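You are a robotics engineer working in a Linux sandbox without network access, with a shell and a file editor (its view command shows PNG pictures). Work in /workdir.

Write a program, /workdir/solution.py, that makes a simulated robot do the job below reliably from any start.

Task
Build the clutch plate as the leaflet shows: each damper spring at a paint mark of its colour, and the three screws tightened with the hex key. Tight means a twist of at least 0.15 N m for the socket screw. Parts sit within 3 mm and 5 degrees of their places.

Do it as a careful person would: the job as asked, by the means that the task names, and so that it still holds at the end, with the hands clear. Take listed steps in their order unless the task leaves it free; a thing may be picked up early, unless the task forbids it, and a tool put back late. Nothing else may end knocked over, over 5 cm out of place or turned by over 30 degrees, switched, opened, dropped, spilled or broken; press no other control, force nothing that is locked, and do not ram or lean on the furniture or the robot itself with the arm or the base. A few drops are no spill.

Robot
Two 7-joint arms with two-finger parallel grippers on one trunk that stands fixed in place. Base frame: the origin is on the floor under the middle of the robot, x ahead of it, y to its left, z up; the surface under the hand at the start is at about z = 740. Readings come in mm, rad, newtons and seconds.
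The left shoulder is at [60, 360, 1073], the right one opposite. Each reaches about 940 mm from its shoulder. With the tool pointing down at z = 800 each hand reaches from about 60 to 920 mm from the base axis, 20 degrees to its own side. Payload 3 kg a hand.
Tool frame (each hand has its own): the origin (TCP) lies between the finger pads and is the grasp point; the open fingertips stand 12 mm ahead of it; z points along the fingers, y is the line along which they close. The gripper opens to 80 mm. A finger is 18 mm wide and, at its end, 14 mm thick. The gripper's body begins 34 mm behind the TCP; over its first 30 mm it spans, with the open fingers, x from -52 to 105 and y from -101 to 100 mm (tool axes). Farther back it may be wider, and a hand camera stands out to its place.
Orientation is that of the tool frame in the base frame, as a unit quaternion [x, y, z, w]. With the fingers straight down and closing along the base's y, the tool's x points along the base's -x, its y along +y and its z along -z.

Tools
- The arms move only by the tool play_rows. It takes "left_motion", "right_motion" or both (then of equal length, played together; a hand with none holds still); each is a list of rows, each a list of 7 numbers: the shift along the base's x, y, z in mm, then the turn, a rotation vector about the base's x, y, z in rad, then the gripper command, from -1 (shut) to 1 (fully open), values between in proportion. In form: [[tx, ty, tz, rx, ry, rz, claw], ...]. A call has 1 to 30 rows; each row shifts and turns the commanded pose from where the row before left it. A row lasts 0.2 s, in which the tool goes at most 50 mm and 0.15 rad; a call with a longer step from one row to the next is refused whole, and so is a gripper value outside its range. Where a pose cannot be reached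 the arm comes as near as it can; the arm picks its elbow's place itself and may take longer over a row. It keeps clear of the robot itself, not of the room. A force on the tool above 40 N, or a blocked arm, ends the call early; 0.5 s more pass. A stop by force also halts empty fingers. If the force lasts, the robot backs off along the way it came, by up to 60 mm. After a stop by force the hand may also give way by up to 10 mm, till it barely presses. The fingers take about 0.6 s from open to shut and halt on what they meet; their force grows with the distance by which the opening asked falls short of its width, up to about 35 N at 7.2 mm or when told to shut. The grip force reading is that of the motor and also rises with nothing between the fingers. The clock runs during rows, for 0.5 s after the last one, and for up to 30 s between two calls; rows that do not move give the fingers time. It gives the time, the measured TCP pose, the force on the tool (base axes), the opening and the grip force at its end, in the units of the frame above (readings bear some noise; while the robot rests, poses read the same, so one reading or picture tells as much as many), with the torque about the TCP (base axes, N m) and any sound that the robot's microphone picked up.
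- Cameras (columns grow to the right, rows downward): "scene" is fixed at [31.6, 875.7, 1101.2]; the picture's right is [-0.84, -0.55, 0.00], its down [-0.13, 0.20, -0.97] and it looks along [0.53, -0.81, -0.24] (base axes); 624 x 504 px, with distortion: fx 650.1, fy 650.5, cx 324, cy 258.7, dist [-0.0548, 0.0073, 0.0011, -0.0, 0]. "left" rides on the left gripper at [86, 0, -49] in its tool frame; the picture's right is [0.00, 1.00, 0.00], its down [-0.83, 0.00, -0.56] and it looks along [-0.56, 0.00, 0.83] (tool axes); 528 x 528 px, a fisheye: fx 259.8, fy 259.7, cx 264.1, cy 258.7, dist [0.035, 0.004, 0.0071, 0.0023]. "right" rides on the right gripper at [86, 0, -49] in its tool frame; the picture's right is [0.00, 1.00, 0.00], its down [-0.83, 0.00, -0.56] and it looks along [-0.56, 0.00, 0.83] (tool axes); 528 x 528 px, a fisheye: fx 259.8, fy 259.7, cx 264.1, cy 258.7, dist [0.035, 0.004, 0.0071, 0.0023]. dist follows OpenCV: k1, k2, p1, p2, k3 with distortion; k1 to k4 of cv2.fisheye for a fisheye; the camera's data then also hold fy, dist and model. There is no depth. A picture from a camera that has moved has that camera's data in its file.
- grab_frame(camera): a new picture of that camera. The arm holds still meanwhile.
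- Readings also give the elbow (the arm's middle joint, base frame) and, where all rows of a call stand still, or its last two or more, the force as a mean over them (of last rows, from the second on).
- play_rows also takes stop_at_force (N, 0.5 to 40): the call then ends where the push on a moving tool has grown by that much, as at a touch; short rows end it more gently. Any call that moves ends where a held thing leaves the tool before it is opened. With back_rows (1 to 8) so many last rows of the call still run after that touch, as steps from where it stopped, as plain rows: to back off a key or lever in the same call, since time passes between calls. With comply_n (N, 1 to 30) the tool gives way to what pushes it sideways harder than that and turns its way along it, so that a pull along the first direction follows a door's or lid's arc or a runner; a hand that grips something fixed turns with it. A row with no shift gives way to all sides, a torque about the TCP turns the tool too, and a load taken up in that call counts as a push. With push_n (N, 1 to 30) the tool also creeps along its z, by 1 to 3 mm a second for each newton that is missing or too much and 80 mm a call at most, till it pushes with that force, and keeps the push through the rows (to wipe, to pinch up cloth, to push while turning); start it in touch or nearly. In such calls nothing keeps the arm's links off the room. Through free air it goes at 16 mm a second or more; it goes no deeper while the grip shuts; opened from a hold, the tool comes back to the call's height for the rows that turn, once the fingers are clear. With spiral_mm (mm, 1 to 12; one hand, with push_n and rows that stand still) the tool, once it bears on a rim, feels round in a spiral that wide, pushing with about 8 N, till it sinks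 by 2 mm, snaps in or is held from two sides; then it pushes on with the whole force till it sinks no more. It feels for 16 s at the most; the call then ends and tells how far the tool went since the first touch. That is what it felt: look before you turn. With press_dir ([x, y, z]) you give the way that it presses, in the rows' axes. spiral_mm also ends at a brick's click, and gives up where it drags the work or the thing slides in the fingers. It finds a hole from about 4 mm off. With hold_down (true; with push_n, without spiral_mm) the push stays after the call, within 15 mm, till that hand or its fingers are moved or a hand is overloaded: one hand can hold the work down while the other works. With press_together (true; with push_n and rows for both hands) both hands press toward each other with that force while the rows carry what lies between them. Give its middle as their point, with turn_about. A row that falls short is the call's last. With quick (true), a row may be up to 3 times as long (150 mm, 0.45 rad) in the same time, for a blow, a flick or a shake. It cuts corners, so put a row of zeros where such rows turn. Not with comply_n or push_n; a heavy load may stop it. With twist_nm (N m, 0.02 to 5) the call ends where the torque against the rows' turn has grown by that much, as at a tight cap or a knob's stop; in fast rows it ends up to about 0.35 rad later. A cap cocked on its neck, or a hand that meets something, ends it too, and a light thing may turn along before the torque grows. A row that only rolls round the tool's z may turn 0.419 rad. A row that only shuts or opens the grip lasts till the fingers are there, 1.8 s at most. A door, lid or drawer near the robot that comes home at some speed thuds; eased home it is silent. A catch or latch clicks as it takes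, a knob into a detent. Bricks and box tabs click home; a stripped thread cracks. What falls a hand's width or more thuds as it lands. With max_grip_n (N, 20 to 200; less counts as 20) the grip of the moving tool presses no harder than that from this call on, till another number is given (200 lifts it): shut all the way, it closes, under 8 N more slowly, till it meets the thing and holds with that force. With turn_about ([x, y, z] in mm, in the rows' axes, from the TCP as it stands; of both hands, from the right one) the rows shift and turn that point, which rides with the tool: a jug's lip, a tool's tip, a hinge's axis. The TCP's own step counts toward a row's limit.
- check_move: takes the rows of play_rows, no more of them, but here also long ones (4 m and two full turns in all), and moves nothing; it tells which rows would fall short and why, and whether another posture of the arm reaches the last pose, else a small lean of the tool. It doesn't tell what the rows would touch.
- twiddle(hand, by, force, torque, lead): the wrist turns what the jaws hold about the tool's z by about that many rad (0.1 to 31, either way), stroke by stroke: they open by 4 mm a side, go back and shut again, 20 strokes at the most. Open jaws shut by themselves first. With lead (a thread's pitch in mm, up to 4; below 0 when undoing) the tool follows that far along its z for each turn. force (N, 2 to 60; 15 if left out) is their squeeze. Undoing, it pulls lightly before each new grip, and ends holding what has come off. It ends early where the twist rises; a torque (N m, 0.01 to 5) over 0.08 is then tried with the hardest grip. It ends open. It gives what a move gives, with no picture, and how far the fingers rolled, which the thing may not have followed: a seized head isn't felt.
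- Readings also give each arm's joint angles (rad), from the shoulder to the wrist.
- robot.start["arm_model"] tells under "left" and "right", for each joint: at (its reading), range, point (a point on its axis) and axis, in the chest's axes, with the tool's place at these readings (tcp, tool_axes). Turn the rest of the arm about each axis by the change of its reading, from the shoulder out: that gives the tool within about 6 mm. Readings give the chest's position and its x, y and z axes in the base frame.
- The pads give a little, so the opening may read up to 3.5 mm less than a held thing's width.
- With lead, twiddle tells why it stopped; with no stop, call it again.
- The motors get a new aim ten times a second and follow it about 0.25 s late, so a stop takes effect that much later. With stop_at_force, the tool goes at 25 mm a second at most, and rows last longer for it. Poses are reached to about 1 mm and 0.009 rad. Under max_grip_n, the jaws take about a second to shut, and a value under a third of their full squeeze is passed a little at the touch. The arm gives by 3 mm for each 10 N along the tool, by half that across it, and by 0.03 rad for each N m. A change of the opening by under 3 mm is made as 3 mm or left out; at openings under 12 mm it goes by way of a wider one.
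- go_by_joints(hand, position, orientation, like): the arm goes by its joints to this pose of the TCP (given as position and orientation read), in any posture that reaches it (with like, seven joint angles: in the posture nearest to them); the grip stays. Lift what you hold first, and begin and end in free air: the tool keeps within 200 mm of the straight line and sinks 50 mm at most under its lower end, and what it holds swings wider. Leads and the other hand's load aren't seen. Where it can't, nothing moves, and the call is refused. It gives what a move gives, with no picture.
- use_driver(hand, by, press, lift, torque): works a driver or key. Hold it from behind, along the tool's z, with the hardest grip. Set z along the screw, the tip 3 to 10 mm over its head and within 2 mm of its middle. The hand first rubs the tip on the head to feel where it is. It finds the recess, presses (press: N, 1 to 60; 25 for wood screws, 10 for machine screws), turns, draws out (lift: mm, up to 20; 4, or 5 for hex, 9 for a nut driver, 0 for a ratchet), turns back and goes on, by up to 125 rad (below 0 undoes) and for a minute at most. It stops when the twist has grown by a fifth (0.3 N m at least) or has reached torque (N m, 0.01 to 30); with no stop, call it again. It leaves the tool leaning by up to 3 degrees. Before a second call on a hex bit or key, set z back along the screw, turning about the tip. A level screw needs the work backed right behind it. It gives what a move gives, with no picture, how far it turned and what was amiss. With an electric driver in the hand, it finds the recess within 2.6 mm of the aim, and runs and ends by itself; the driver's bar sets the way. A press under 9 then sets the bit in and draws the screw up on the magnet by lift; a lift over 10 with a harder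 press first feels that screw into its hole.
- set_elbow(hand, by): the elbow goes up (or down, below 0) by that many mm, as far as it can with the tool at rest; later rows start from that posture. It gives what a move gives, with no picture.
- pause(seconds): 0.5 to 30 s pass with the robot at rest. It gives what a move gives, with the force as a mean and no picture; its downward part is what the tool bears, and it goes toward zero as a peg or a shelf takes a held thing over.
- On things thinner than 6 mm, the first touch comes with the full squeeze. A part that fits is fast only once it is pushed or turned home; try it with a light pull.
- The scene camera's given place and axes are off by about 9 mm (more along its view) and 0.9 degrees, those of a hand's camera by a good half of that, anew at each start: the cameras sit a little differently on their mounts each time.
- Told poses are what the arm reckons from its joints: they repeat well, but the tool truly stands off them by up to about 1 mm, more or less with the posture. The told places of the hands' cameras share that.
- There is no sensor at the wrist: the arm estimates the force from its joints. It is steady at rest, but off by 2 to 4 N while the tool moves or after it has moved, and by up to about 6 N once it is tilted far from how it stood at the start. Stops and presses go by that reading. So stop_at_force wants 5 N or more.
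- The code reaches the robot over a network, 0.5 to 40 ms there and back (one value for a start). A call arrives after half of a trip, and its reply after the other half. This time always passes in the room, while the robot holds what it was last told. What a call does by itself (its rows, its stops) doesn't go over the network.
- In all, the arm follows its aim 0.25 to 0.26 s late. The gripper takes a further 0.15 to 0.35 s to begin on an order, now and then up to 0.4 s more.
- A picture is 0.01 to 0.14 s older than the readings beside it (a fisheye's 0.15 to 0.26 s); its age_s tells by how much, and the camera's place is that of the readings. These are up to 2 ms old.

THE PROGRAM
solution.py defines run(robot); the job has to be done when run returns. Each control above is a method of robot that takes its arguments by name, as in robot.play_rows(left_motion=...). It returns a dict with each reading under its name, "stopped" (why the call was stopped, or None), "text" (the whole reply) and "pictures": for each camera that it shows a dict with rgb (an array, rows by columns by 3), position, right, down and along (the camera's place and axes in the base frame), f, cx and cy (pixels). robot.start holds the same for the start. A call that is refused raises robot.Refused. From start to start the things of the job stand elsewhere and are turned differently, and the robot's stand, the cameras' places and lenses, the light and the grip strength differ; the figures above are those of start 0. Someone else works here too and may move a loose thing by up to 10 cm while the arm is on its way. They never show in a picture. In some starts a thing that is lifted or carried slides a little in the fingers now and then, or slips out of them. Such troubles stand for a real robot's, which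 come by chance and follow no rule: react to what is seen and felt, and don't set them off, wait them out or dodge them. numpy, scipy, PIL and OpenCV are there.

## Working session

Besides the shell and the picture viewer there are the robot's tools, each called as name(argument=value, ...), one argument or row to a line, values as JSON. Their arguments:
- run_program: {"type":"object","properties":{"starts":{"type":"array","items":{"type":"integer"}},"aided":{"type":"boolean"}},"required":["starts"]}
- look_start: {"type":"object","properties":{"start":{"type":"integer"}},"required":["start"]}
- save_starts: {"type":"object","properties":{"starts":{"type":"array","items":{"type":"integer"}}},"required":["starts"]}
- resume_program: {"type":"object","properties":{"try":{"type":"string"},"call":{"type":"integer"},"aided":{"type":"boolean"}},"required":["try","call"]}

Start 0 reads:
clock: 0.0
left_position: [479.9, 400.3, 1039.1]
left_orientation: [0.0, 1.0, 0.0, -0.001]
left_ft_force: [0.0, -0.1, -0.1]
left_moment: [0.0, -0.01, 0.01]
left_width: 80.1
left_gripper_force: 0.1
left_joint angles: [-0.087, -0.342, -0.007, 2.522, -0.003, 0.962, -0.091]
left_elbow: [32.2, 358.1, 1398.1]
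right_position: [605.9, -165.1, 1017.5]
right_orientation: [0.0, 1.0, 0.0, -0.001]
right_ft_force: [0.0, 0.1, -0.1]
right_moment: [0.0, -0.02, -0.01]
right_width: 80.1
right_gripper_force: 0.0
right_joint angles: [0.267, 0.148, 0.079, 2.023, -0.014, 0.972, 0.353]
right_elbow: [182.1, -320.1, 1373.0]
chest position: [-0.2, 0.1, 1073.0]
chest axes: [[1.0, 0.0004, 0.0], [-0.0004, 1.0, 0.0], [0.0, 0.0, 1.0]]
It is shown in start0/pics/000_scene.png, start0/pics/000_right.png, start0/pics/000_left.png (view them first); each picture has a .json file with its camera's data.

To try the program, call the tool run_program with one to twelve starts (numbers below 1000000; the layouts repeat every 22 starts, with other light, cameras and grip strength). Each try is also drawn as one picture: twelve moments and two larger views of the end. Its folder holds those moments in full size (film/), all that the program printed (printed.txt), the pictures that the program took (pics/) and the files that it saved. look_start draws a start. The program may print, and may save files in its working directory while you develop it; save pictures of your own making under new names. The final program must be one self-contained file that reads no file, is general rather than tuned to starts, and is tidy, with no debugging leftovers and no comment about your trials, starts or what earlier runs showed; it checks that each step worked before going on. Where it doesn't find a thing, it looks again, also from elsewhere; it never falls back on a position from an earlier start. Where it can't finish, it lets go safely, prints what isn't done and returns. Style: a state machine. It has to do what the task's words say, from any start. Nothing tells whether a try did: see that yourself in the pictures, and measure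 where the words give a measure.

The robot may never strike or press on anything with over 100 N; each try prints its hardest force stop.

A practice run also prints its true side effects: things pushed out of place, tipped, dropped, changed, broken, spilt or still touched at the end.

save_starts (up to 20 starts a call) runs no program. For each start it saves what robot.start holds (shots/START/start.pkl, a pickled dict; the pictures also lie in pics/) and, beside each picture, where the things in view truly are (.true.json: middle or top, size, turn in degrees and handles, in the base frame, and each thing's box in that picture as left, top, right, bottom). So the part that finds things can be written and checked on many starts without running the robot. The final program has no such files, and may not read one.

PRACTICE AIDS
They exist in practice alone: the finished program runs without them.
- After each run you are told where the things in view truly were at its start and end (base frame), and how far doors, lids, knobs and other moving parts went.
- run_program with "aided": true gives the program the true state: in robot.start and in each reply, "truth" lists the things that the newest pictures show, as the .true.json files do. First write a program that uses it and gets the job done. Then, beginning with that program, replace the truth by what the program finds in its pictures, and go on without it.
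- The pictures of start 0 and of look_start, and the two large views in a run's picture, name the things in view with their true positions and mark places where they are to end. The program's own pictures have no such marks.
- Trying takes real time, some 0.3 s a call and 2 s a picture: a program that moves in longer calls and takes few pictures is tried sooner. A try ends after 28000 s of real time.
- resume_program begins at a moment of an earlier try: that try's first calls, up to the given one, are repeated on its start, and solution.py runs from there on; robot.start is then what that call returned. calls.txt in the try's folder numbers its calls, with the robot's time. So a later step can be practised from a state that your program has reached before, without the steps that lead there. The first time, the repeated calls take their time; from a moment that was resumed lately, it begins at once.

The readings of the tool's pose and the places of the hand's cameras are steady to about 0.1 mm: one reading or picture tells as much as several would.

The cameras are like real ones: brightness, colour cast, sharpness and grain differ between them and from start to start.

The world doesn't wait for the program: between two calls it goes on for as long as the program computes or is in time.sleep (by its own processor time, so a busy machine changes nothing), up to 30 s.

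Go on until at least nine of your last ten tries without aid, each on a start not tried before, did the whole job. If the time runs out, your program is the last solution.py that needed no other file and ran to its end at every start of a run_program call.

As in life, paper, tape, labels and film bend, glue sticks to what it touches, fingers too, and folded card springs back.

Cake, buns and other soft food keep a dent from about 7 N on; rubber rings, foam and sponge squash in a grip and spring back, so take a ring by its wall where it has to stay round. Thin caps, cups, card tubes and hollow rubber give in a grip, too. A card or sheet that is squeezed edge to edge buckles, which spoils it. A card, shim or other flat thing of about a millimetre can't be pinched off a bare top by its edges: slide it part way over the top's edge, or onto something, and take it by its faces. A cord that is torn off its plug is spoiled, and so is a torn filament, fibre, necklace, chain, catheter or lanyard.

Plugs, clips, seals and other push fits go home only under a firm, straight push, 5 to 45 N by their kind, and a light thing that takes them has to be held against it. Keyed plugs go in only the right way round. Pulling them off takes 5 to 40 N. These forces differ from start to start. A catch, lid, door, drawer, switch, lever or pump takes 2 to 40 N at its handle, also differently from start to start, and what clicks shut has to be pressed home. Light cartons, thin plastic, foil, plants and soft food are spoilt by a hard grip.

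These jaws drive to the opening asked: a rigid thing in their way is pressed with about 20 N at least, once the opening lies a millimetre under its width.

```bash
cd /workdir; ls -laR . | head -50; cat start0/pics/*.json; nproc; python3 -c "import cv2, scipy, numpy; print(cv2.__version__, scipy.__version__, numpy.__version__)"
```

```text
.:
total 16
drwxr-xr-x  4 agent agent 4096 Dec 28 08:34 .
drwxr-xr-x 22 root  root  4096 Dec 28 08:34 ..
drwxr-xr-x  2 agent agent 4096 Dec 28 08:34 pics
drwxr-xr-x  3 agent agent 4096 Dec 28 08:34 start0

./pics:
total 8
drwxr-xr-x 2 agent agent 4096 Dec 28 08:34 .
drwxr-xr-x 4 agent agent 4096 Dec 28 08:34 ..

./start0:
total 12
drwxr-xr-x 3 agent agent 4096 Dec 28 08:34 .
drwxr-xr-x 4 agent agent 4096 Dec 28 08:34 ..
drwxr-xr-x 2 agent agent 4096 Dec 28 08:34 pics

./start0/pics:
total 1188
drwxr-xr-x 2 agent agent   4096 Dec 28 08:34 .
drwxr-xr-x 3 agent agent   4096 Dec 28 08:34 ..
-rw-r--r-- 1 agent agent    268 Jan  1  1970 000_left.json
-rw-r--r-- 1 agent agent 355819 Jan  1  1970 000_left.png
-rw-r--r-- 1 agent agent    267 Jan  1  1970 000_right.json
-rw-r--r-- 1 agent agent 382214 Jan  1  1970 000_right.png
-rw-r--r-- 1 agent agent    270 Jan  1  1970 000_scene.json
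-rw-r--r-- 1 agent agent 452376 Jan  1  1970 000_scene.png
{"position": [392.9, 400.2, 1088.3], "right": [-0.0005, 1.0, -0.0006], "down": [0.8277, 0.0008, 0.5613], "along": [0.5613, -0.0003, -0.8277], "f": 259.8, "cx": 264.1, "cy": 258.7, "fy": 259.7, "dist": [0.035, 0.004, 0.0071, 0.0023], "model": "fisheye", "age_s": 0.175}{"position": [519.9, -165.0, 1066.8], "right": [-0.0002, 1.0, -0.0017], "down": [0.828, 0.0011, 0.5608], "along": [0.5608, -0.0013, -0.828], "f": 259.8, "cx": 264.1, "cy": 258.7, "fy": 259.7, "dist": [0.035, 0.004, 0.0071, 0.0023], "model": "fisheye", "age_s": 0.223}{"position": [31.6, 875.7, 1101.2], "right": [-0.8351, -0.55, 0.0], "down": [-0.1336, 0.2028, -0.9701], "along": [0.5336, -0.8101, -0.2429], "f": 650.1, "cx": 324.0, "cy": 258.7, "fy": 650.5, "dist": [-0.0548, 0.0073, 0.0011, -0.0, 0], "model": "radial", "age_s": 0.031}2
4.12.0 1.16.1 2.3.5
```

View /workdir/start0/pics/000_scene.png

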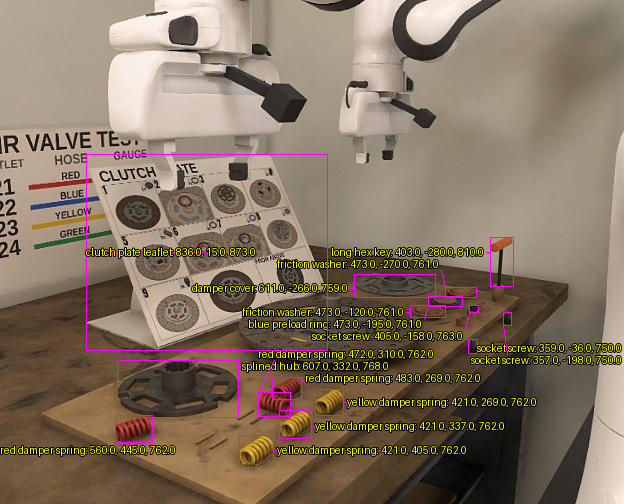

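View /workdir/start0/pics/000_right.png

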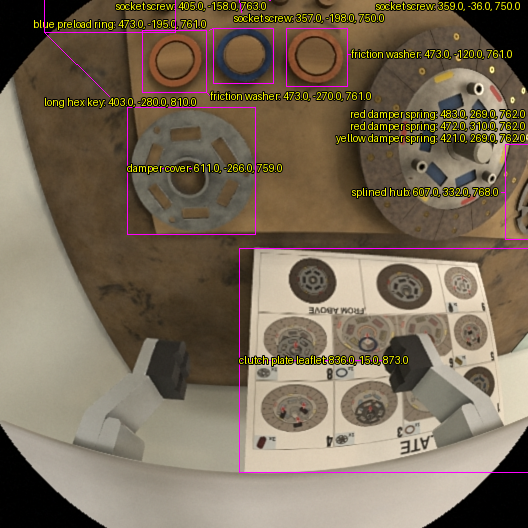

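View /workdir/start0/pics/000_left.png

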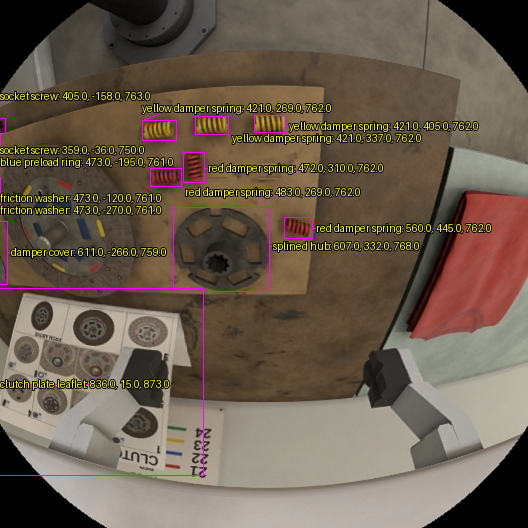

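save_starts(
  starts=[0,1,2,3,4,5,6,7,8,9,10,11,12,13,14,15,16,17,18,19],
)

```text
shots/0: start.pkl, pics/000_scene.true.json, pics/000_right.true.json, pics/000_left.true.json
shots/1: start.pkl, pics/000_scene.true.json, pics/000_right.true.json, pics/000_left.true.json
shots/2: start.pkl, pics/000_scene.true.json, pics/000_right.true.json, pics/000_left.true.json
shots/3: start.pkl, pics/000_scene.true.json, pics/000_right.true.json, pics/000_left.true.json
shots/4: start.pkl, pics/000_scene.true.json, pics/000_right.true.json, pics/000_left.true.json
shots/5: start.pkl, pics/000_scene.true.json, pics/000_right.true.json, pics/000_left.true.json
shots/6: start.pkl, pics/000_scene.true.json, pics/000_right.true.json, pics/000_left.true.json
shots/7: start.pkl, pics/000_scene.true.json, pics/000_right.true.json, pics/000_left.true.json
shots/8: start.pkl, pics/000_scene.true.json, pics/000_right.true.json, pics/000_left.true.json
shots/9: start.pkl, pics/000_scene.true.json, pics/000_right.true.json, pics/000_left.true.json
shots/10: start.pkl, pics/000_scene.true.json, pics/000_right.true.json, pics/000_left.true.json
shots/11: start.pkl, pics/000_scene.true.json, pics/000_right.true.json, pics/000_left.true.json
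shots/12: start.pkl, pics/000_scene.true.json, pics/000_right.true.json, pics/000_left.true.json
shots/13: start.pkl, pics/000_scene.true.json, pics/000_right.true.json, pics/000_left.true.json
shots/14: start.pkl, pics/000_scene.true.json, pics/000_right.true.json, pics/000_left.true.json
shots/15: start.pkl, pics/000_scene.true.json, pics/000_right.true.json, pics/000_left.true.json
shots/16: start.pkl, pics/000_scene.true.json, pics/000_right.true.json, pics/000_left.true.json
shots/17: start.pkl, pics/000_scene.true.json, pics/000_right.true.json, pics/000_left.true.json
shots/18: start.pkl, pics/000_scene.true.json, pics/000_right.true.json, pics/000_left.true.json
shots/19: start.pkl, pics/000_scene.true.json, pics/000_right.true.json, pics/000_left.true.json
```

save_starts(
  starts=[20,21,22,23],
)

```text
shots/20: start.pkl, pics/000_scene.true.json, pics/000_right.true.json, pics/000_left.true.json
shots/21: start.pkl, pics/000_scene.true.json, pics/000_right.true.json, pics/000_left.true.json
shots/22: start.pkl, pics/000_scene.true.json, pics/000_right.true.json, pics/000_left.true.json
shots/23: start.pkl, pics/000_scene.true.json, pics/000_right.true.json, pics/000_left.true.json
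```

```bash
cd /workdir; ls shots/0 shots/0/pics; python3 -c "
import pickle, json
s=pickle.load(open('shots/0/start.pkl','rb'))
for k,v in s.items():
    if k=='pictures':
        for c,p in v.items():
            print(c,{a:(b.shape if a=='rgb' else b) for a,b in p.items()})
    else: print(k,repr(v))
for c in ['scene','left','right']:
    print(c); 
    d=json.load(open(f'shots/0/pics/000_{c}.true.json'))
    print(json.dumps(d))
"
```

```text
shots/0:
pics
start.pkl

shots/0/pics:
000_left.json
000_left.png
000_left.true.json
000_right.json
000_right.png
000_right.true.json
000_scene.json
000_scene.png
000_scene.true.json
stopped None
text 'clock: 0.0\nleft_position: [479.9, 400.3, 1039.1]\nleft_orientation: [0.0, 1.0, 0.0, -0.001]\nleft_ft_force: [0.0, -0.1, -0.1]\nleft_moment: [0.0, -0.01, 0.01]\nleft_width: 80.1\nleft_gripper_force: 0.1\nleft_joint angles: [-0.087, -0.342, -0.007, 2.522, -0.003, 0.962, -0.091]\nleft_elbow: [32.2, 358.1, 1398.1]\nright_position: [605.9, -165.1, 1017.5]\nright_orientation: [0.0, 1.0, 0.0, -0.001]\nright_ft_force: [0.0, 0.1, -0.1]\nright_moment: [0.0, -0.02, -0.01]\nright_width: 80.1\nright_gripper_force: 0.0\nright_joint angles: [0.267, 0.148, 0.079, 2.023, -0.014, 0.972, 0.353]\nright_elbow: [182.1, -320.1, 1373.0]\nchest position: [-0.2, 0.1, 1073.0]\nchest axes: [[1.0, 0.0004, 0.0], [-0.0004, 1.0, 0.0], [0.0, 0.0, 1.0]]'
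clock 0.0
left_position [479.9, 400.3, 1039.1]
left_orientation [0.0, 1.0, 0.0, -0.001]
left_ft_force [0.0, -0.1, -0.1]
left_moment [0.0, -0.01, 0.01]
left_width 80.1
left_gripper_force 0.1
left_joint angles [-0.087, -0.342, -0.007, 2.522, -0.003, 0.962, -0.091]
left_elbow [32.2, 358.1, 1398.1]
right_position [605.9, -165.1, 1017.5]
right_orientation [0.0, 1.0, 0.0, -0.001]
right_ft_force [0.0, 0.1, -0.1]
right_moment [0.0, -0.02, -0.01]
right_width 80.1
right_gripper_force 0.0
right_joint angles [0.267, 0.148, 0.079, 2.023, -0.014, 0.972, 0.353]
right_elbow [182.1, -320.1, 1373.0]
chest position [-0.2, 0.1, 1073.0]
chest axes [[1.0, 0.0004, 0.0], [-0.0004, 1.0, 0.0], [0.0, 0.0, 1.0]]
scene {'position': array([  31.6,  875.7, 1101.2]), 'right': array([-0.8351, -0.55  ,  0.    ]), 'down': array([-0.1336,  0.2028, -0.9701]), 'along': array([ 0.5336, -0.8101, -0.2429]), 'f': 650.1, 'cx': 324.0, 'cy': 258.7, 'fy': 650.5, 'dist': array([-0.0548,  0.0073,  0.0011, -0.    ,  0.    ]), 'model': 'radial', 'age_s': 0.031, 'rgb': (504, 624, 3)}
right {'position': array([ 519.9, -165. , 1066.8]), 'right': array([-2.0e-04,  1.0e+00, -1.7e-03]), 'down': array([0.828 , 0.0011, 0.5608]), 'along': array([ 0.5608, -0.0013, -0.828 ]), 'f': 259.8, 'cx': 264.1, 'cy': 258.7, 'fy': 259.7, 'dist': array([0.035 , 0.004 , 0.0071, 0.0023]), 'model': 'fisheye', 'age_s': 0.223, 'rgb': (528, 528, 3)}
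left {'position': array([ 392.9,  400.2, 1088.3]), 'right': array([-5.e-04,  1.e+00, -6.e-04]), 'down': array([8.277e-01, 8.000e-04, 5.613e-01]), 'along': array([ 5.613e-01, -3.000e-04, -8.277e-01]), 'f': 259.8, 'cx': 264.1, 'cy': 258.7, 'fy': 259.7, 'dist': array([0.035 , 0.004 , 0.0071, 0.0023]), 'model': 'fisheye', 'age_s': 0.175, 'rgb': (528, 528, 3)}
arm_model {'left': {'at': [-0.08639, -0.34156, -0.00785, 2.52183, -0.00384, 0.9622, -0.09128], 'range': [[-2.86234, 2.86234], [-1.72788, 1.72788], [-2.86234, 2.86234], [0.10472, 3.03687], [-2.86234, 2.86234], [-0.57596, 3.12414], [-3.64774, 2.07694]], 'point': [[60.0, 360.0, 0.0], [60.0, 360.0, 0.0], [-45.5, 350.9, 297.7], [31.9, 358.2, 325.4], [392.5, 391.7, 173.2], [392.5, 391.7, 173.2], [480.0, 399.8, 66.1]], 'axis': [[0.0, 0.0, -1.0], [-0.0863, 0.9963, 0.0], [0.3337, 0.0289, -0.9422], [-0.0937, 0.9956, -0.0026], [-0.8164, -0.0753, 0.5725], [-0.0915, 0.9958, 0.0005], [0.001, -0.0004, 1.0]], 'slides': [False, False, False, False, False, False, False], 'tcp': [479.9, 399.9, -33.9], 'tool_axes': [[-1.0, -0.0003, 0.001], [-0.0003, 1.0, 0.0004], [-0.001, 0.0004, -1.0]]}, 'right': {'at': [0.26704, 0.14905, 0.07837, 2.02196, -0.01396, 0.97232, 0.35203], 'range': [[-2.86234, 2.86234], [-1.72788, 1.72788], [-2.86234, 2.86234], [0.10472, 3.03687], [-2.86234, 2.86234], [-0.57596, 3.12414], [-3.64774, 2.07694]], 'point': [[60.0, -360.0, 0.0], [60.0, -360.0, 0.0], [105.2, -347.6, 312.5], [182.0, -319.9, 300.3], [523.6, -195.5, 151.6], [523.6, -195.5, 151.6], [606.1, -165.2, 44.5]], 'axis': [[0.0, 0.0, 1.0], [-0.2638, 0.9646, 0.0], [0.1432, 0.0392, 0.9889], [-0.3377, 0.9412, 0.0116], [0.7748, 0.2849, -0.5644], [-0.3451, 0.9386, 0.0002], [-0.0013, -0.0003, -1.0]], 'slides': [False, False, False, False, False, False, False], 'tcp':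 [605.9, -165.2, -55.5], 'tool_axes': [[-1.0, -0.0002, 0.0013], [-0.0002, 1.0, -0.0003], [-0.0013, -0.0003, -1.0]]}}
scene
{"time_s": 0.0, "things": [{"name": "splined hub", "centre": [607.0, 332.0, 768.0], "size": [149.0, 147.0, 32.0], "yaw": -90.0, "tilt": 0, "foot_top_z": [752.0, 784.0], "box": [117, 360, 238, 417]}, {"name": "damper cover", "centre": [611.0, -266.0, 759.0], "size": [161.0, 159.0, 14.0], "yaw": -179.0, "tilt": 0, "foot_top_z": [752.0, 766.0], "box": [354, 274, 435, 297]}, {"name": "friction washer", "centre": [473.0, -120.0, 761.0], "size": [59.0, 58.0, 3.0], "yaw": -90.0, "tilt": 0, "foot_top_z": [760.0, 763.0], "box": [410, 305, 445, 317]}, {"name": "friction washer", "centre": [473.0, -270.0, 761.0], "size": [59.0, 58.0, 3.0], "yaw": -90.0, "tilt": 0, "foot_top_z": [760.0, 763.0], "box": [445, 287, 476, 297]}, {"name": "blue preload ring", "centre": [473.0, -195.0, 761.0], "size": [59.0, 58.0, 2.0], "yaw": -90.0, "tilt": 0, "foot_top_z": [760.0, 762.0], "box": [428, 296, 462, 306]}, {"name": "red damper spring", "centre": [560.0, 445.0, 762.0], "size": [36.0, 20.0, 20.0], "yaw": -109.0, "tilt": 0, "foot_top_z": [752.0, 772.0], "box": [115, 415, 152, 442]}, {"name": "yellow damper spring", "centre": [421.0, 405.0, 762.0], "size": [36.0, 20.0, 20.0], "yaw": -90.0, "tilt": 0, "foot_top_z": [752.0, 772.0], "box": [239, 435, 273, 467]}, {"name": "red damper spring", "centre": [472.0, 310.0, 762.0], "size": [36.0, 20.0, 20.0], "yaw": -180.0, "tilt": 0, "foot_top_z": [752.0, 772.0], "box": [258, 392, 290, 416]}, {"name": "yellow damper spring", "centre": [421.0, 337.0, 762.0], "size": [36.0, 20.0, 20.0], "yaw": -90.0, "tilt": 0, "foot_top_z": [752.0, 772.0], "box": [279, 410, 311, 438]}, {"name": "red damper spring", "centre": [483.0, 269.0, 762.0], "size":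 [36.0, 20.0, 20.0], "yaw": -90.0, "tilt": 0, "foot_top_z": [752.0, 772.0], "box": [272, 377, 301, 399]}, {"name": "yellow damper spring", "centre": [421.0, 269.0, 762.0], "size": [36.0, 20.0, 20.0], "yaw": -90.0, "tilt": 0, "foot_top_z": [752.0, 772.0], "box": [315, 389, 343, 415]}, {"name": "socket screw", "centre": [359.0, -36.0, 750.0], "size": [13.0, 13.0, 20.0], "yaw": 148.0, "tilt": 180, "foot_top_z": [740.0, 760.0], "box": [468, 339, 477, 353]}, {"name": "socket screw", "centre": [405.0, -158.0, 763.0], "size": [13.0, 13.0, 20.0], "yaw": -90.0, "tilt": 0, "foot_top_z": [753.0, 773.0], "box": [469, 305, 478, 312]}, {"name": "socket screw", "centre": [357.0, -198.0, 750.0], "size": [13.0, 13.0, 20.0], "yaw": -165.0, "tilt": 180, "foot_top_z": [740.0, 760.0], "box": [503, 312, 511, 325]}, {"name": "long hex key", "centre": [403.0, -280.0, 810.0], "size": [80.0, 16.0, 116.0], "yaw": -90.0, "tilt": 0, "foot_top_z": [752.0, 868.0], "box": [490, 237, 513, 286]}, {"name": "clutch plate leaflet", "centre": [836.0, 15.0, 873.0], "size": [420.0, 193.0, 265.0], "yaw": -94.0, "tilt": 0, "foot_top_z": [740.0, 1005.0], "box": [86, 154, 327, 350]}]}
left
{"time_s": 0.0, "things": [{"name": "splined hub", "centre": [607.0, 332.0, 768.0], "size": [149.0, 147.0, 32.0], "yaw": -90.0, "tilt": 0, "foot_top_z": [752.0, 784.0], "box": [173, 207, 269, 291]}, {"name": "damper cover", "centre": [611.0, -266.0, 759.0], "size": [161.0, 159.0, 14.0], "yaw": -179.0, "tilt": 0, "foot_top_z": [752.0, 766.0], "box": [-41, 221, 7, 284]}, {"name": "friction washer", "centre": [473.0, -120.0, 761.0], "size": [59.0, 58.0, 3.0], "yaw": -90.0, "tilt": 0, "foot_top_z": [760.0, 763.0], "box": [-27, 177, 0, 215]}, {"name": "friction washer", "centre": [473.0, -270.0, 761.0], "size": [59.0, 58.0, 3.0], "yaw":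 -90.0, "tilt": 0, "foot_top_z": [760.0, 763.0], "box": [-51, 192, -38, 219]}, {"name": "blue preload ring", "centre": [473.0, -195.0, 761.0], "size": [59.0, 58.0, 2.0], "yaw": -90.0, "tilt": 0, "foot_top_z": [760.0, 762.0], "box": [-44, 182, -20, 217]}, {"name": "red damper spring", "centre": [560.0, 445.0, 762.0], "size": [36.0, 20.0, 20.0], "yaw": -109.0, "tilt": 0, "foot_top_z": [752.0, 772.0], "box": [284, 217, 312, 238]}, {"name": "yellow damper spring", "centre": [421.0, 405.0, 762.0], "size": [36.0, 20.0, 20.0], "yaw": -90.0, "tilt": 0, "foot_top_z": [752.0, 772.0], "box": [254, 115, 285, 132]}, {"name": "red damper spring", "centre": [472.0, 310.0, 762.0], "size": [36.0, 20.0, 20.0], "yaw": -180.0, "tilt": 0, "foot_top_z": [752.0, 772.0], "box": [183, 152, 204, 182]}, {"name": "yellow damper spring", "centre": [421.0, 337.0, 762.0], "size": [36.0, 20.0, 20.0], "yaw": -90.0, "tilt": 0, "foot_top_z": [752.0, 772.0], "box": [195, 116, 228, 134]}, {"name": "red damper spring", "centre": [483.0, 269.0, 762.0], "size": [36.0, 20.0, 20.0], "yaw": -90.0, "tilt": 0, "foot_top_z": [752.0, 772.0], "box": [150, 168, 181, 186]}, {"name": "yellow damper spring", "centre": [421.0, 269.0, 762.0], "size": [36.0, 20.0, 20.0], "yaw": -90.0, "tilt": 0, "foot_top_z": [752.0, 772.0], "box": [142, 120, 176, 140]}, {"name": "socket screw", "centre": [359.0, -36.0, 750.0], "size": [13.0, 13.0, 20.0], "yaw": 148.0, "tilt": 180, "foot_top_z": [740.0, 760.0], "box": [-12, 118, 5, 133]}, {"name": "socket screw", "centre": [405.0, -158.0, 763.0], "size": [13.0, 13.0, 20.0], "yaw": -90.0, "tilt": 0, "foot_top_z": [753.0, 773.0], "box": [-45, 161, -36, 173]}, {"name": "socket screw", "centre": [357.0, -198.0, 750.0], "size": [13.0, 13.0, 20.0], "yaw": -165.0, "tilt": 180, "foot_top_z": [740.0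, 760.0]}, {"name": "long hex key", "centre": [403.0, -280.0, 810.0], "size": [80.0, 16.0, 116.0], "yaw": -90.0, "tilt": 0, "foot_top_z": [752.0, 868.0]}, {"name": "clutch plate leaflet", "centre": [836.0, 15.0, 873.0], "size": [420.0, 193.0, 265.0], "yaw": -94.0, "tilt": 0, "foot_top_z": [740.0, 1005.0], "box": [-26, 288, 203, 475]}]}
right
{"time_s": 0.0, "things": [{"name": "splined hub", "centre": [607.0, 332.0, 768.0], "size": [149.0, 147.0, 32.0], "yaw": -90.0, "tilt": 0, "foot_top_z": [752.0, 784.0], "box": [505, 144, 575, 239]}, {"name": "damper cover", "centre": [611.0, -266.0, 759.0], "size": [161.0, 159.0, 14.0], "yaw": -179.0, "tilt": 0, "foot_top_z": [752.0, 766.0], "box": [127, 107, 255, 234]}, {"name": "friction washer", "centre": [473.0, -120.0, 761.0], "size": [59.0, 58.0, 3.0], "yaw": -90.0, "tilt": 0, "foot_top_z": [760.0, 763.0], "box": [286, 28, 347, 86]}, {"name": "friction washer", "centre": [473.0, -270.0, 761.0], "size": [59.0, 58.0, 3.0], "yaw": -90.0, "tilt": 0, "foot_top_z": [760.0, 763.0], "box": [142, 30, 206, 92]}, {"name": "blue preload ring", "centre": [473.0, -195.0, 761.0], "size": [59.0, 58.0, 2.0], "yaw": -90.0, "tilt": 0, "foot_top_z": [760.0, 762.0], "box": [213, 28, 273, 83]}, {"name": "red damper spring", "centre": [560.0, 445.0, 762.0], "size": [36.0, 20.0, 20.0], "yaw": -109.0, "tilt": 0, "foot_top_z": [752.0, 772.0]}, {"name": "yellow damper spring", "centre": [421.0, 405.0, 762.0], "size": [36.0, 20.0, 20.0], "yaw": -90.0, "tilt": 0, "foot_top_z": [752.0, 772.0]}, {"name": "red damper spring", "centre": [472.0, 310.0, 762.0], "size": [36.0, 20.0, 20.0], "yaw": -180.0, "tilt": 0, "foot_top_z": [752.0, 772.0], "box": [554, 115, 567, 137]}, {"name": "yellow damper spring", "centre": [421.0, 337.0, 762.0], "size": [36.0, 20.0, 20.0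], "yaw": -90.0, "tilt": 0, "foot_top_z": [752.0, 772.0]}, {"name": "red damper spring", "centre": [483.0, 269.0, 762.0], "size": [36.0, 20.0, 20.0], "yaw": -90.0, "tilt": 0, "foot_top_z": [752.0, 772.0], "box": [537, 112, 565, 137]}, {"name": "yellow damper spring", "centre": [421.0, 269.0, 762.0], "size": [36.0, 20.0, 20.0], "yaw": -90.0, "tilt": 0, "foot_top_z": [752.0, 772.0], "box": [549, 81, 553, 89]}, {"name": "socket screw", "centre": [359.0, -36.0, 750.0], "size": [13.0, 13.0, 20.0], "yaw": 148.0, "tilt": 180, "foot_top_z": [740.0, 760.0], "box": [376, -37, 403, -14]}, {"name": "socket screw", "centre": [405.0, -158.0, 763.0], "size": [13.0, 13.0, 20.0], "yaw": -90.0, "tilt": 0, "foot_top_z": [753.0, 773.0], "box": [273, -16, 288, -1]}, {"name": "socket screw", "centre": [357.0, -198.0, 750.0], "size": [13.0, 13.0, 20.0], "yaw": -165.0, "tilt": 180, "foot_top_z": [740.0, 760.0], "box": [234, -49, 249, -32]}, {"name": "long hex key", "centre": [403.0, -280.0, 810.0], "size": [80.0, 16.0, 116.0], "yaw": -90.0, "tilt": 0, "foot_top_z": [752.0, 868.0], "box": [44, -50, 175, 32]}, {"name": "clutch plate leaflet", "centre": [836.0, 15.0, 873.0], "size": [420.0, 193.0, 265.0], "yaw": -94.0, "tilt": 0, "foot_top_z": [740.0, 1005.0], "box": [239, 248, 529, 472]}]}
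```

```bash
cd /workdir; mkdir -p v; python3 -c "
import pickle, json, numpy as np, cv2
from PIL import Image
for part in range(2):
    ims=[]
    for i in range(part*12,part*12+12):
        s=pickle.load(open(f'shots/{i}/start.pkl','rb'))
        im=s['pictures']['scene']['rgb'].copy()
        cv2.putText(im,str(i),(5,30),0,1,(255,0,0),2)
        ims.append(cv2.resize(im,(500,404),interpolation=cv2.INTER_AREA))
    Image.fromarray(np.vstack([np.hstack(ims[r*4:r*4+4]) for r in range(3)])).save(f'v/sc{part}.png')
s=pickle.load(open(f'shots/0/start.pkl','rb'))
Image.fromarray(cv2.resize(s['pictures']['right']['rgb'],None,fx=2.5,fy=2.5,interpolation=cv2.INTER_CUBIC)).save('v/a.png')
for i in range(24):
    s=pickle.load(open(f'shots/{i}/start.pkl','rb'))
    T={}
    for c in ['scene','left','right']:
        for t in json.load(open(f'shots/{i}/pics/000_{c}.true.json'))['things']:
            T[(t['name'],tuple(t['centre']))]=t
    print('==',i,s['left_position'],s['right_position'],s['chest position'],s['pictures']['scene']['position'])
    print('; '.join(f\"{''.join(w[0] for w in t['name'].split())} {[int(x) for x in t['centre']]} y{int(t['yaw'])}\"+(f\" t{t['tilt']}\" if t['tilt'] else '') for k,t in sorted(T.items())))
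"
```

```text
== 0 [479.9, 400.3, 1039.1] [605.9, -165.1, 1017.5] [-0.2, 0.1, 1073.0] [  31.6  875.7 1101.2]
bpr [473, -195, 761] y-90; cpl [836, 15, 873] y-94; dc [611, -266, 759] y-179; fw [473, -270, 761] y-90; fw [473, -120, 761] y-90; lhk [403, -280, 810] y-90; rds [472, 310, 762] y-180; rds [483, 269, 762] y-90; rds [560, 445, 762] y-109; ss [357, -198, 750] y-165 t180; ss [359, -36, 750] y148 t180; ss [405, -158, 763] y-90; sh [607, 332, 768] y-90; yds [421, 269, 762] y-90; yds [421, 337, 762] y-90; yds [421, 405, 762] y-90
== 1 [587.2, 177.5, 1011.7] [578.7, -297.0, 1088.7] [0.1, -0.1, 1073.0] [ 111.8 -165.8 1811. ]
bpr [373, -345, 761] y-90; cpl [745, -94, 873] y-86; dc [507, -338, 759] y-90; fw [373, -420, 761] y-90; fw [373, -270, 761] y-90; lcd [447, -80, 788] y-90; rds [364, 219, 762] y-13 t113; rds [383, 187, 762] y-90; rds [500, 150, 762] y-157; ss [252, -313, 746] y-57 t75; ss [305, -356, 763] y-90; ss [305, -260, 763] y-90; sh [515, 295, 768] y149; yds [313, 293, 762] y134; yds [321, 119, 762] y-90; yds [321, 187, 762] y-90
== 2 [580.2, 296.6, 1040.7] [522.4, -213.4, 1058.8] [-0.1, 0.0, 1072.9] [ 253.7  813.3 1115.1]
bpr [673, -295, 761] y-90; dc [807, -288, 759] y-90; fw [673, -370, 761] y-90; fw [673, -220, 761] y-90; lcd [747, -30, 788] y-90; lhk [603, -380, 810] y-90; rds [662, 347, 762] y120; rds [683, 169, 762] y-90; rds [683, 237, 762] y-90; ss [552, -286, 746] y-124 t74; ss [605, -258, 763] y-90; ss [605, -210, 763] y-90; sh [794, 338, 768] y-76; yds [588, 220, 762] y111; yds [621, 169, 762] y-90; yds [661, 285, 762] y-72 t112
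== 3 [489.4, 352.6, 1106.3] [480.4, -68.3, 1011.8] [-0.1, 0.1, 1073.0] [  52.6  745.6 1527.7]
bpr [423, -195, 761] y-90; dc [557, -188, 759] y-90; fw [423, -270, 761] y-90; fw [423, -120, 761] y-90; lcd [497, 70, 788] y-90; lhk [353, -280, 810] y-90; rds [412, 440, 762] y-12; rds [433, 269, 762] y-90; rds [433, 337, 762] y-90; ss [311, -134, 750] y176 t180; ss [317, -195, 747] y-84 t90; ss [355, -110, 763] y-90; sh [604, 408, 768] y-142; yds [311, 511, 750] y34 t141; yds [371, 269, 762] y-90; yds [371, 337, 762] y-90
== 4 [549.0, 401.6, 1022.3] [408.2, -39.7, 1057.8] [-0.2, -0.0, 1072.9] [ 282.1 -180.4 1784.6]
bpr [423, -195, 761] y-90; dc [557, -188, 759] y-90; fw [423, -270, 761] y-90; fw [423, -120, 761] y-90; lcd [497, 70, 788] y-90; lhk [353, -280, 810] y-90; rds [433, 337, 762] y-90; rds [476, 428, 762] y-85 t157; rds [525, 247, 762] y-44; ss [336, -210, 758] y145 t89; ss [355, -110, 763] y-90; ss [372, -149, 758] y21 t89; sh [561, 420, 768] y177; yds [371, 269, 762] y-90; yds [387, 453, 762] y-62; yds [399, 391, 762] y-48
== 5 [529.7, 411.6, 1079.5] [647.0, -58.2, 1114.4] [-0.1, 0.1, 1073.0] [ 151.3  -27.2 1873.2]
bpr [473, -195, 761] y-90; cpl [839, 100, 873] y-94; dc [663, -269, 759] y47; fw [473, -270, 761] y-90; fw [473, -120, 761] y-90; lcd [547, 70, 788] y-90; rds [483, 269, 762] y-90; rds [483, 337, 762] y-90; rds [541, 445, 762] y-149; ss [361, -137, 746] y157 t89; ss [365, -47, 749] y-180 t43; ss [424, -210, 758] y-9 t89; sh [607, 332, 768] y-90; yds [421, 269, 762] y-90; yds [439, 369, 762] y8; yds [463, 514, 750] y-10 t126
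== 6 [632.8, 240.1, 1043.8] [565.1, -340.7, 1008.2] [0.1, 0.2, 1073.1] [ 377.6  840.3 1291.3]
bpr [623, -345, 761] y-90; dc [783, -423, 759] y99; fw [623, -420, 761] y-90; fw [623, -270, 761] y-90; lcd [697, -80, 788] y-90; lhk [553, -430, 810] y-90; rds [633, 119, 762] y-90; rds [633, 187, 762] y-90; rds [708, 404, 750] y-1 t102; ss [526, -259, 758] y-15 t89; ss [555, -356, 763] y-90; ss [555, -308, 763] y-90; sh [757, 182, 768] y-90; yds [571, 119, 762] y-90; yds [571, 187, 762] y-90; yds [590, 294, 762] y-129 t167
== 7 [458.4, 433.9, 1111.9] [480.3, -67.6, 1005.1] [-0.0, -0.0, 1073.1] [  16.   920.1 1209.2]
bpr [423, -195, 761] y-90; cjb [485, 70, 761] y-90; dc [610, -269, 759] y94; fw [423, -270, 761] y-90; fw [423, -120, 761] y-90; lcd [497, 70, 788] y-90; rds [433, 269, 762] y-90; rds [460, 437, 762] y-126; rds [500, 288, 762] y-54; ss [300, -251, 746] y59 t75; ss [318, -88, 750] y166 t125; ss [355, -158, 763] y-90; sh [609, 405, 768] y-93; yds [326, 316, 762] y159; yds [339, 389, 762] y-31; yds [371, 269, 762] y-90
== 8 [602.7, 314.2, 1107.1] [585.7, -103.5, 1046.7] [0.1, -0.2, 1073.0] [ 155.4  204.7 1849.8]
bpr [423, -245, 761] y-90; cpl [797, 1, 873] y-87; dc [582, -335, 759] y75; fw [423, -320, 761] y-90; fw [423, -170, 761] y-90; lcd [497, 20, 788] y-90; rds [401, 337, 762] y29; rds [431, 248, 762] y96; rds [502, 412, 762] y-171; ss [320, -79, 750] y-117 t121; ss [355, -256, 763] y-90; ss [355, -208, 763] y-90; sh [557, 282, 768] y-90; yds [328, 266, 762] y-97; yds [333, 335, 762] y-105; yds [372, 400, 762] y-121
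== 9 [630.6, 241.8, 1044.4] [572.7, -218.6, 1098.6] [0.0, 0.0, 1073.2] [ 123.   677.4 1458.7]
bpr [423, -345, 761] y-90; cpl [784, -71, 873] y-91; dc [584, -434, 759] y-91; fw [423, -420, 761] y-90; fw [423, -270, 761] y-90; lcd [497, -80, 788] y-90; rds [433, 187, 762] y-90; rds [433, 255, 762] y-90; rds [496, 120, 762] y80; ss [298, -336, 746] y23 t89; ss [303, -282, 746] y-148 t89; ss [355, -308, 763] y-90; sh [577, 271, 768] y-170; yds [344, 200, 762] y-129; yds [371, 119, 762] y-90; yds [401, 307, 762] y156
== 10 [572.9, 233.7, 1094.3] [467.1, -275.1, 1043.9] [-0.2, -0.0, 1073.1] [ 211.5   58.7 1861.3]
bpr [423, -345, 761] y-90; dc [610, -410, 759] y-77; fw [423, -420, 761] y-90; fw [423, -270, 761] y-90; lcd [497, -80, 788] y-90; lhk [353, -430, 810] y-90; rds [427, 214, 762] y159 t113; rds [433, 119, 762] y-90; rds [514, 292, 762] y72; ss [314, -208, 750] y135 t180; ss [316, -267, 746] y-177 t89; ss [355, -356, 763] y-90; sh [557, 182, 768] y-90; yds [371, 119, 762] y-90; yds [371, 187, 762] y-90; yds [405, 319, 762] y164
== 11 [590.2, 374.5, 1078.2] [577.9, -199.1, 1022.6] [0.1, 0.0, 1073.0] [  83.5  677.3 1490.7]
bpr [523, -245, 761] y-90; dc [688, -323, 759] y2; fw [523, -320, 761] y-90; fw [523, -170, 761] y-90; lcd [597, 20, 788] y-90; lhk [453, -330, 810] y-90; rds [533, 219, 762] y-90; rds [533, 287, 762] y-90; rds [533, 355, 762] y-90; ss [417, -187, 746] y-41 t74; ss [455, -256, 763] y-90; ss [467, -221, 758] y111 t89; sh [703, 352, 768] y-150; yds [454, 312, 762] y159 t135; yds [468, 397, 762] y-91; yds [471, 219, 762] y-90
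== 12 [443.3, 322.2, 1113.9] [640.0, -144.0, 1096.2] [0.0, 0.1, 1073.0] [ 356.2  839.4 1523.6]
bpr [423, -195, 761] y-90; cpl [804, 54, 873] y-98; dc [557, -188, 759] y-90; fw [423, -270, 761] y-90; fw [423, -120, 761] y-90; lhk [353, -280, 810] y-90; rds [410, 370, 762] y6 t92; rds [433, 269, 762] y-90; rds [582, 542, 750] y144 t129; ss [312, -213, 750] y-169 t180; ss [355, -158, 763] y-90; ss [355, -110, 763] y-90; sh [557, 332, 768] y-90; yds [371, 269, 762] y-90; yds [371, 337, 762] y-90; yds [375, 443, 762] y-90
== 13 [548.1, 179.2, 1099.4] [534.6, -273.5, 1031.0] [0.1, 0.1, 1072.9] [ 1.2100e+02 -9.0000e-01  1.7962e+03]
bpr [373, -345, 761] y-90; dc [507, -338, 759] y-90; fw [373, -420, 761] y-90; fw [373, -270, 761] y-90; lcd [447, -80, 788] y-90; lhk [303, -430, 810] y-90; rds [383, 119, 762] y-90; rds [393, 231, 762] y-16; rds [497, 297, 762] y-162; ss [264, -322, 746] y-173 t74; ss [266, -245, 747] y81 t90; ss [305, -356, 763] y-90; sh [507, 182, 768] y-90; yds [321, 119, 762] y-90; yds [321, 187, 762] y-90; yds [335, 299, 762] y-153
== 14 [524.9, 273.0, 1062.3] [520.3, -161.3, 1028.3] [-0.0, -0.1, 1073.2] [  37.1  810.9 1115.2]
bpr [473, -295, 761] y-90; dc [621, -354, 759] y-167; fw [473, -370, 761] y-90; fw [473, -220, 761] y-90; lcd [547, -30, 788] y-90; lhk [403, -380, 810] y-90; rds [444, 264, 762] y173 t45; rds [466, 354, 762] y154; rds [483, 169, 762] y-90; ss [368, -321, 750] y-162 t125; ss [405, -258, 763] y-90; ss [405, -210, 763] y-90; sh [607, 232, 768] y-90; yds [385, 215, 762] y172; yds [412, 366, 762] y22; yds [421, 169, 762] y-90
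== 15 [546.5, 411.2, 1048.1] [673.9, -118.5, 1063.2] [-0.2, -0.0, 1073.1] [ 187.8  805.6 1410.1]
bpr [423, -245, 761] y-90; cpl [784, -30, 873] y-95; dc [557, -238, 759] y-90; fw [423, -320, 761] y-90; fw [423, -170, 761] y-90; lcd [497, 20, 788] y-90; rds [433, 219, 762] y-90; rds [433, 287, 762] y-90; rds [537, 405, 762] y-38; ss [310, -144, 750] y140 t180; ss [355, -256, 763] y-90; ss [355, -208, 763] y-90; sh [557, 282, 768] y-90; yds [366, 409, 762] y81; yds [371, 219, 762] y-90; yds [407, 352, 762] y-62
== 16 [458.8, 313.5, 1105.5] [683.0, -121.8, 1080.1] [-0.2, -0.2, 1072.9] [ 180.2   23.8 1818.8]
bpr [473, -245, 761] y-90; cpl [814, -92, 873] y-91; dc [607, -238, 759] y-90; fw [473, -320, 761] y-90; fw [473, -170, 761] y-90; lcd [547, 20, 788] y-90; rds [440, 338, 762] y-131; rds [483, 219, 762] y-90; rds [542, 314, 762] y106; ss [353, -186, 746] y152 t74; ss [366, -246, 746] y180 t89; ss [405, -160, 763] y-90; sh [662, 334, 768] y-82; yds [354, 371, 750] y139 t122; yds [380, 268, 762] y-5; yds [421, 219, 762] y-90
== 17 [471.7, 382.3, 1019.0] [610.0, -109.8, 1084.4] [-0.1, 0.1, 1072.9] [ 121.5  146.4 1781. ]
bpr [473, -195, 761] y-90; dc [616, -212, 759] y-88; fw [473, -270, 761] y-90; fw [473, -120, 761] y-90; lcd [547, 70, 788] y-90; lhk [403, -280, 810] y-90; rds [483, 337, 762] y-90; rds [494, 437, 762] y158; rds [601, 246, 762] y134; ss [364, -122, 746] y-127 t85; ss [405, -206, 763] y-90; ss [405, -158, 763] y-90; sh [631, 396, 768] y-154; yds [421, 269, 762] y-90; yds [421, 337, 762] y-90; yds [421, 405, 762] y-90
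== 18 [508.0, 336.6, 1086.6] [593.6, -207.7, 1102.9] [0.2, 0.0, 1073.1] [  -6.   830.9 1250.3]
bpr [523, -245, 761] y-90; dc [678, -333, 759] y-132; fw [523, -320, 761] y-90; fw [523, -170, 761] y-90; lcd [597, 20, 788] y-90; lhk [453, -330, 810] y-90; rds [533, 219, 762] y-90; rds [538, 419, 762] y37; rds [542, 311, 762] y4; ss [429, -151, 758] y-7 t89; ss [455, -256, 763] y-90; ss [455, -208, 763] y-90; sh [708, 329, 768] y-173; yds [426, 308, 762] y170; yds [459, 469, 750] y-179 t129; yds [471, 219, 762] y-90
== 19 [545.6, 384.7, 1023.1] [602.7, -114.6, 1108.0] [0.0, 0.1, 1073.0] [ -60.4  770.2 1311. ]
bpr [473, -245, 761] y-90; dc [622, -327, 759] y-172; fw [473, -320, 761] y-90; fw [473, -170, 761] y-90; lcd [547, 20, 788] y-90; lhk [403, -330, 810] y-90; rds [469, 433, 757] y86 t27; rds [483, 219, 762] y-90; rds [493, 321, 762] y-172; ss [367, -207, 750] y161 t123; ss [405, -256, 763] y-90; ss [405, -160, 763] y-90; sh [643, 363, 768] y130; yds [377, 435, 750] y27 t45; yds [378, 324, 762] y95; yds [385, 261, 762] y89
== 20 [498.2, 287.2, 1038.0] [523.9, -147.1, 1014.1] [0.0, 0.0, 1072.8] [  41.6  816.4 1248.3]
bpr [473, -295, 761] y-90; cjb [535, -30, 761] y-90; dc [607, -288, 759] y-90; fw [473, -370, 761] y-90; fw [473, -220, 761] y-90; lcd [547, -30, 788] y-90; rds [483, 169, 762] y-90; rds [483, 237, 762] y-90; rds [504, 338, 762] y37; ss [361, -152, 750] y179 t180; ss [405, -306, 763] y-90; ss [405, -258, 763] y-90; sh [607, 232, 768] y-90; yds [345, 444, 750] y-135 t146; yds [378, 221, 762] y-12; yds [421, 169, 762] y-90
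== 21 [451.3, 268.7, 1048.7] [543.8, -231.5, 1073.6] [0.1, 0.1, 1072.9] [  58.7   52.4 1815.6]
bpr [473, -295, 761] y-90; dc [617, -344, 759] y92; fw [473, -370, 761] y-90; fw [473, -220, 761] y-90; lcd [547, -30, 788] y-90; lhk [403, -380, 810] y-90; rds [470, 266, 762] y4 t113; rds [483, 237, 762] y-89; rds [596, 158, 762] y-73; ss [358, -211, 750] y-159 t180; ss [405, -306, 763] y-90; ss [405, -258, 763] y-90; sh [631, 325, 768] y154; yds [363, 289, 757] y179 t28; yds [394, 219, 762] y142; yds [421, 169, 762] y-90
== 22 [494.3, 348.1, 1051.3] [569.8, -159.2, 1086.1] [-0.1, 0.0, 1072.9] [  91.2  898.2 1128.7]
bpr [473, -195, 761] y-90; dc [611, -266, 759] y-179; fw [473, -270, 761] y-90; fw [473, -120, 761] y-90; lcd [547, 70, 788] y-90; lhk [403, -280, 810] y-90; rds [472, 310, 762] y-180; rds [483, 269, 762] y-90; rds [560, 445, 762] y-109; ss [357, -198, 750] y-165 t180; ss [359, -36, 750] y148 t180; ss [405, -158, 763] y-90; sh [607, 332, 768] y-90; yds [421, 269, 762] y-90; yds [421, 337, 762] y-90; yds [421, 405, 762] y-90
== 23 [613.7, 286.2, 1103.2] [568.4, -245.8, 1019.9] [-0.1, -0.0, 1073.0] [ 118.1  747.4 1372.3]
bpr [373, -345, 761] y-90; cpl [745, -94, 873] y-86; dc [507, -338, 759] y-90; fw [373, -420, 761] y-90; fw [373, -270, 761] y-90; lcd [447, -80, 788] y-90; rds [364, 219, 762] y-13 t113; rds [383, 187, 762] y-90; rds [500, 150, 762] y-157; ss [252, -313, 746] y-57 t75; ss [305, -356, 763] y-90; ss [305, -260, 763] y-90; sh [515, 295, 768] y149; yds [313, 293, 762] y134; yds [321, 119, 762] y-90; yds [321, 187, 762] y-90
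```

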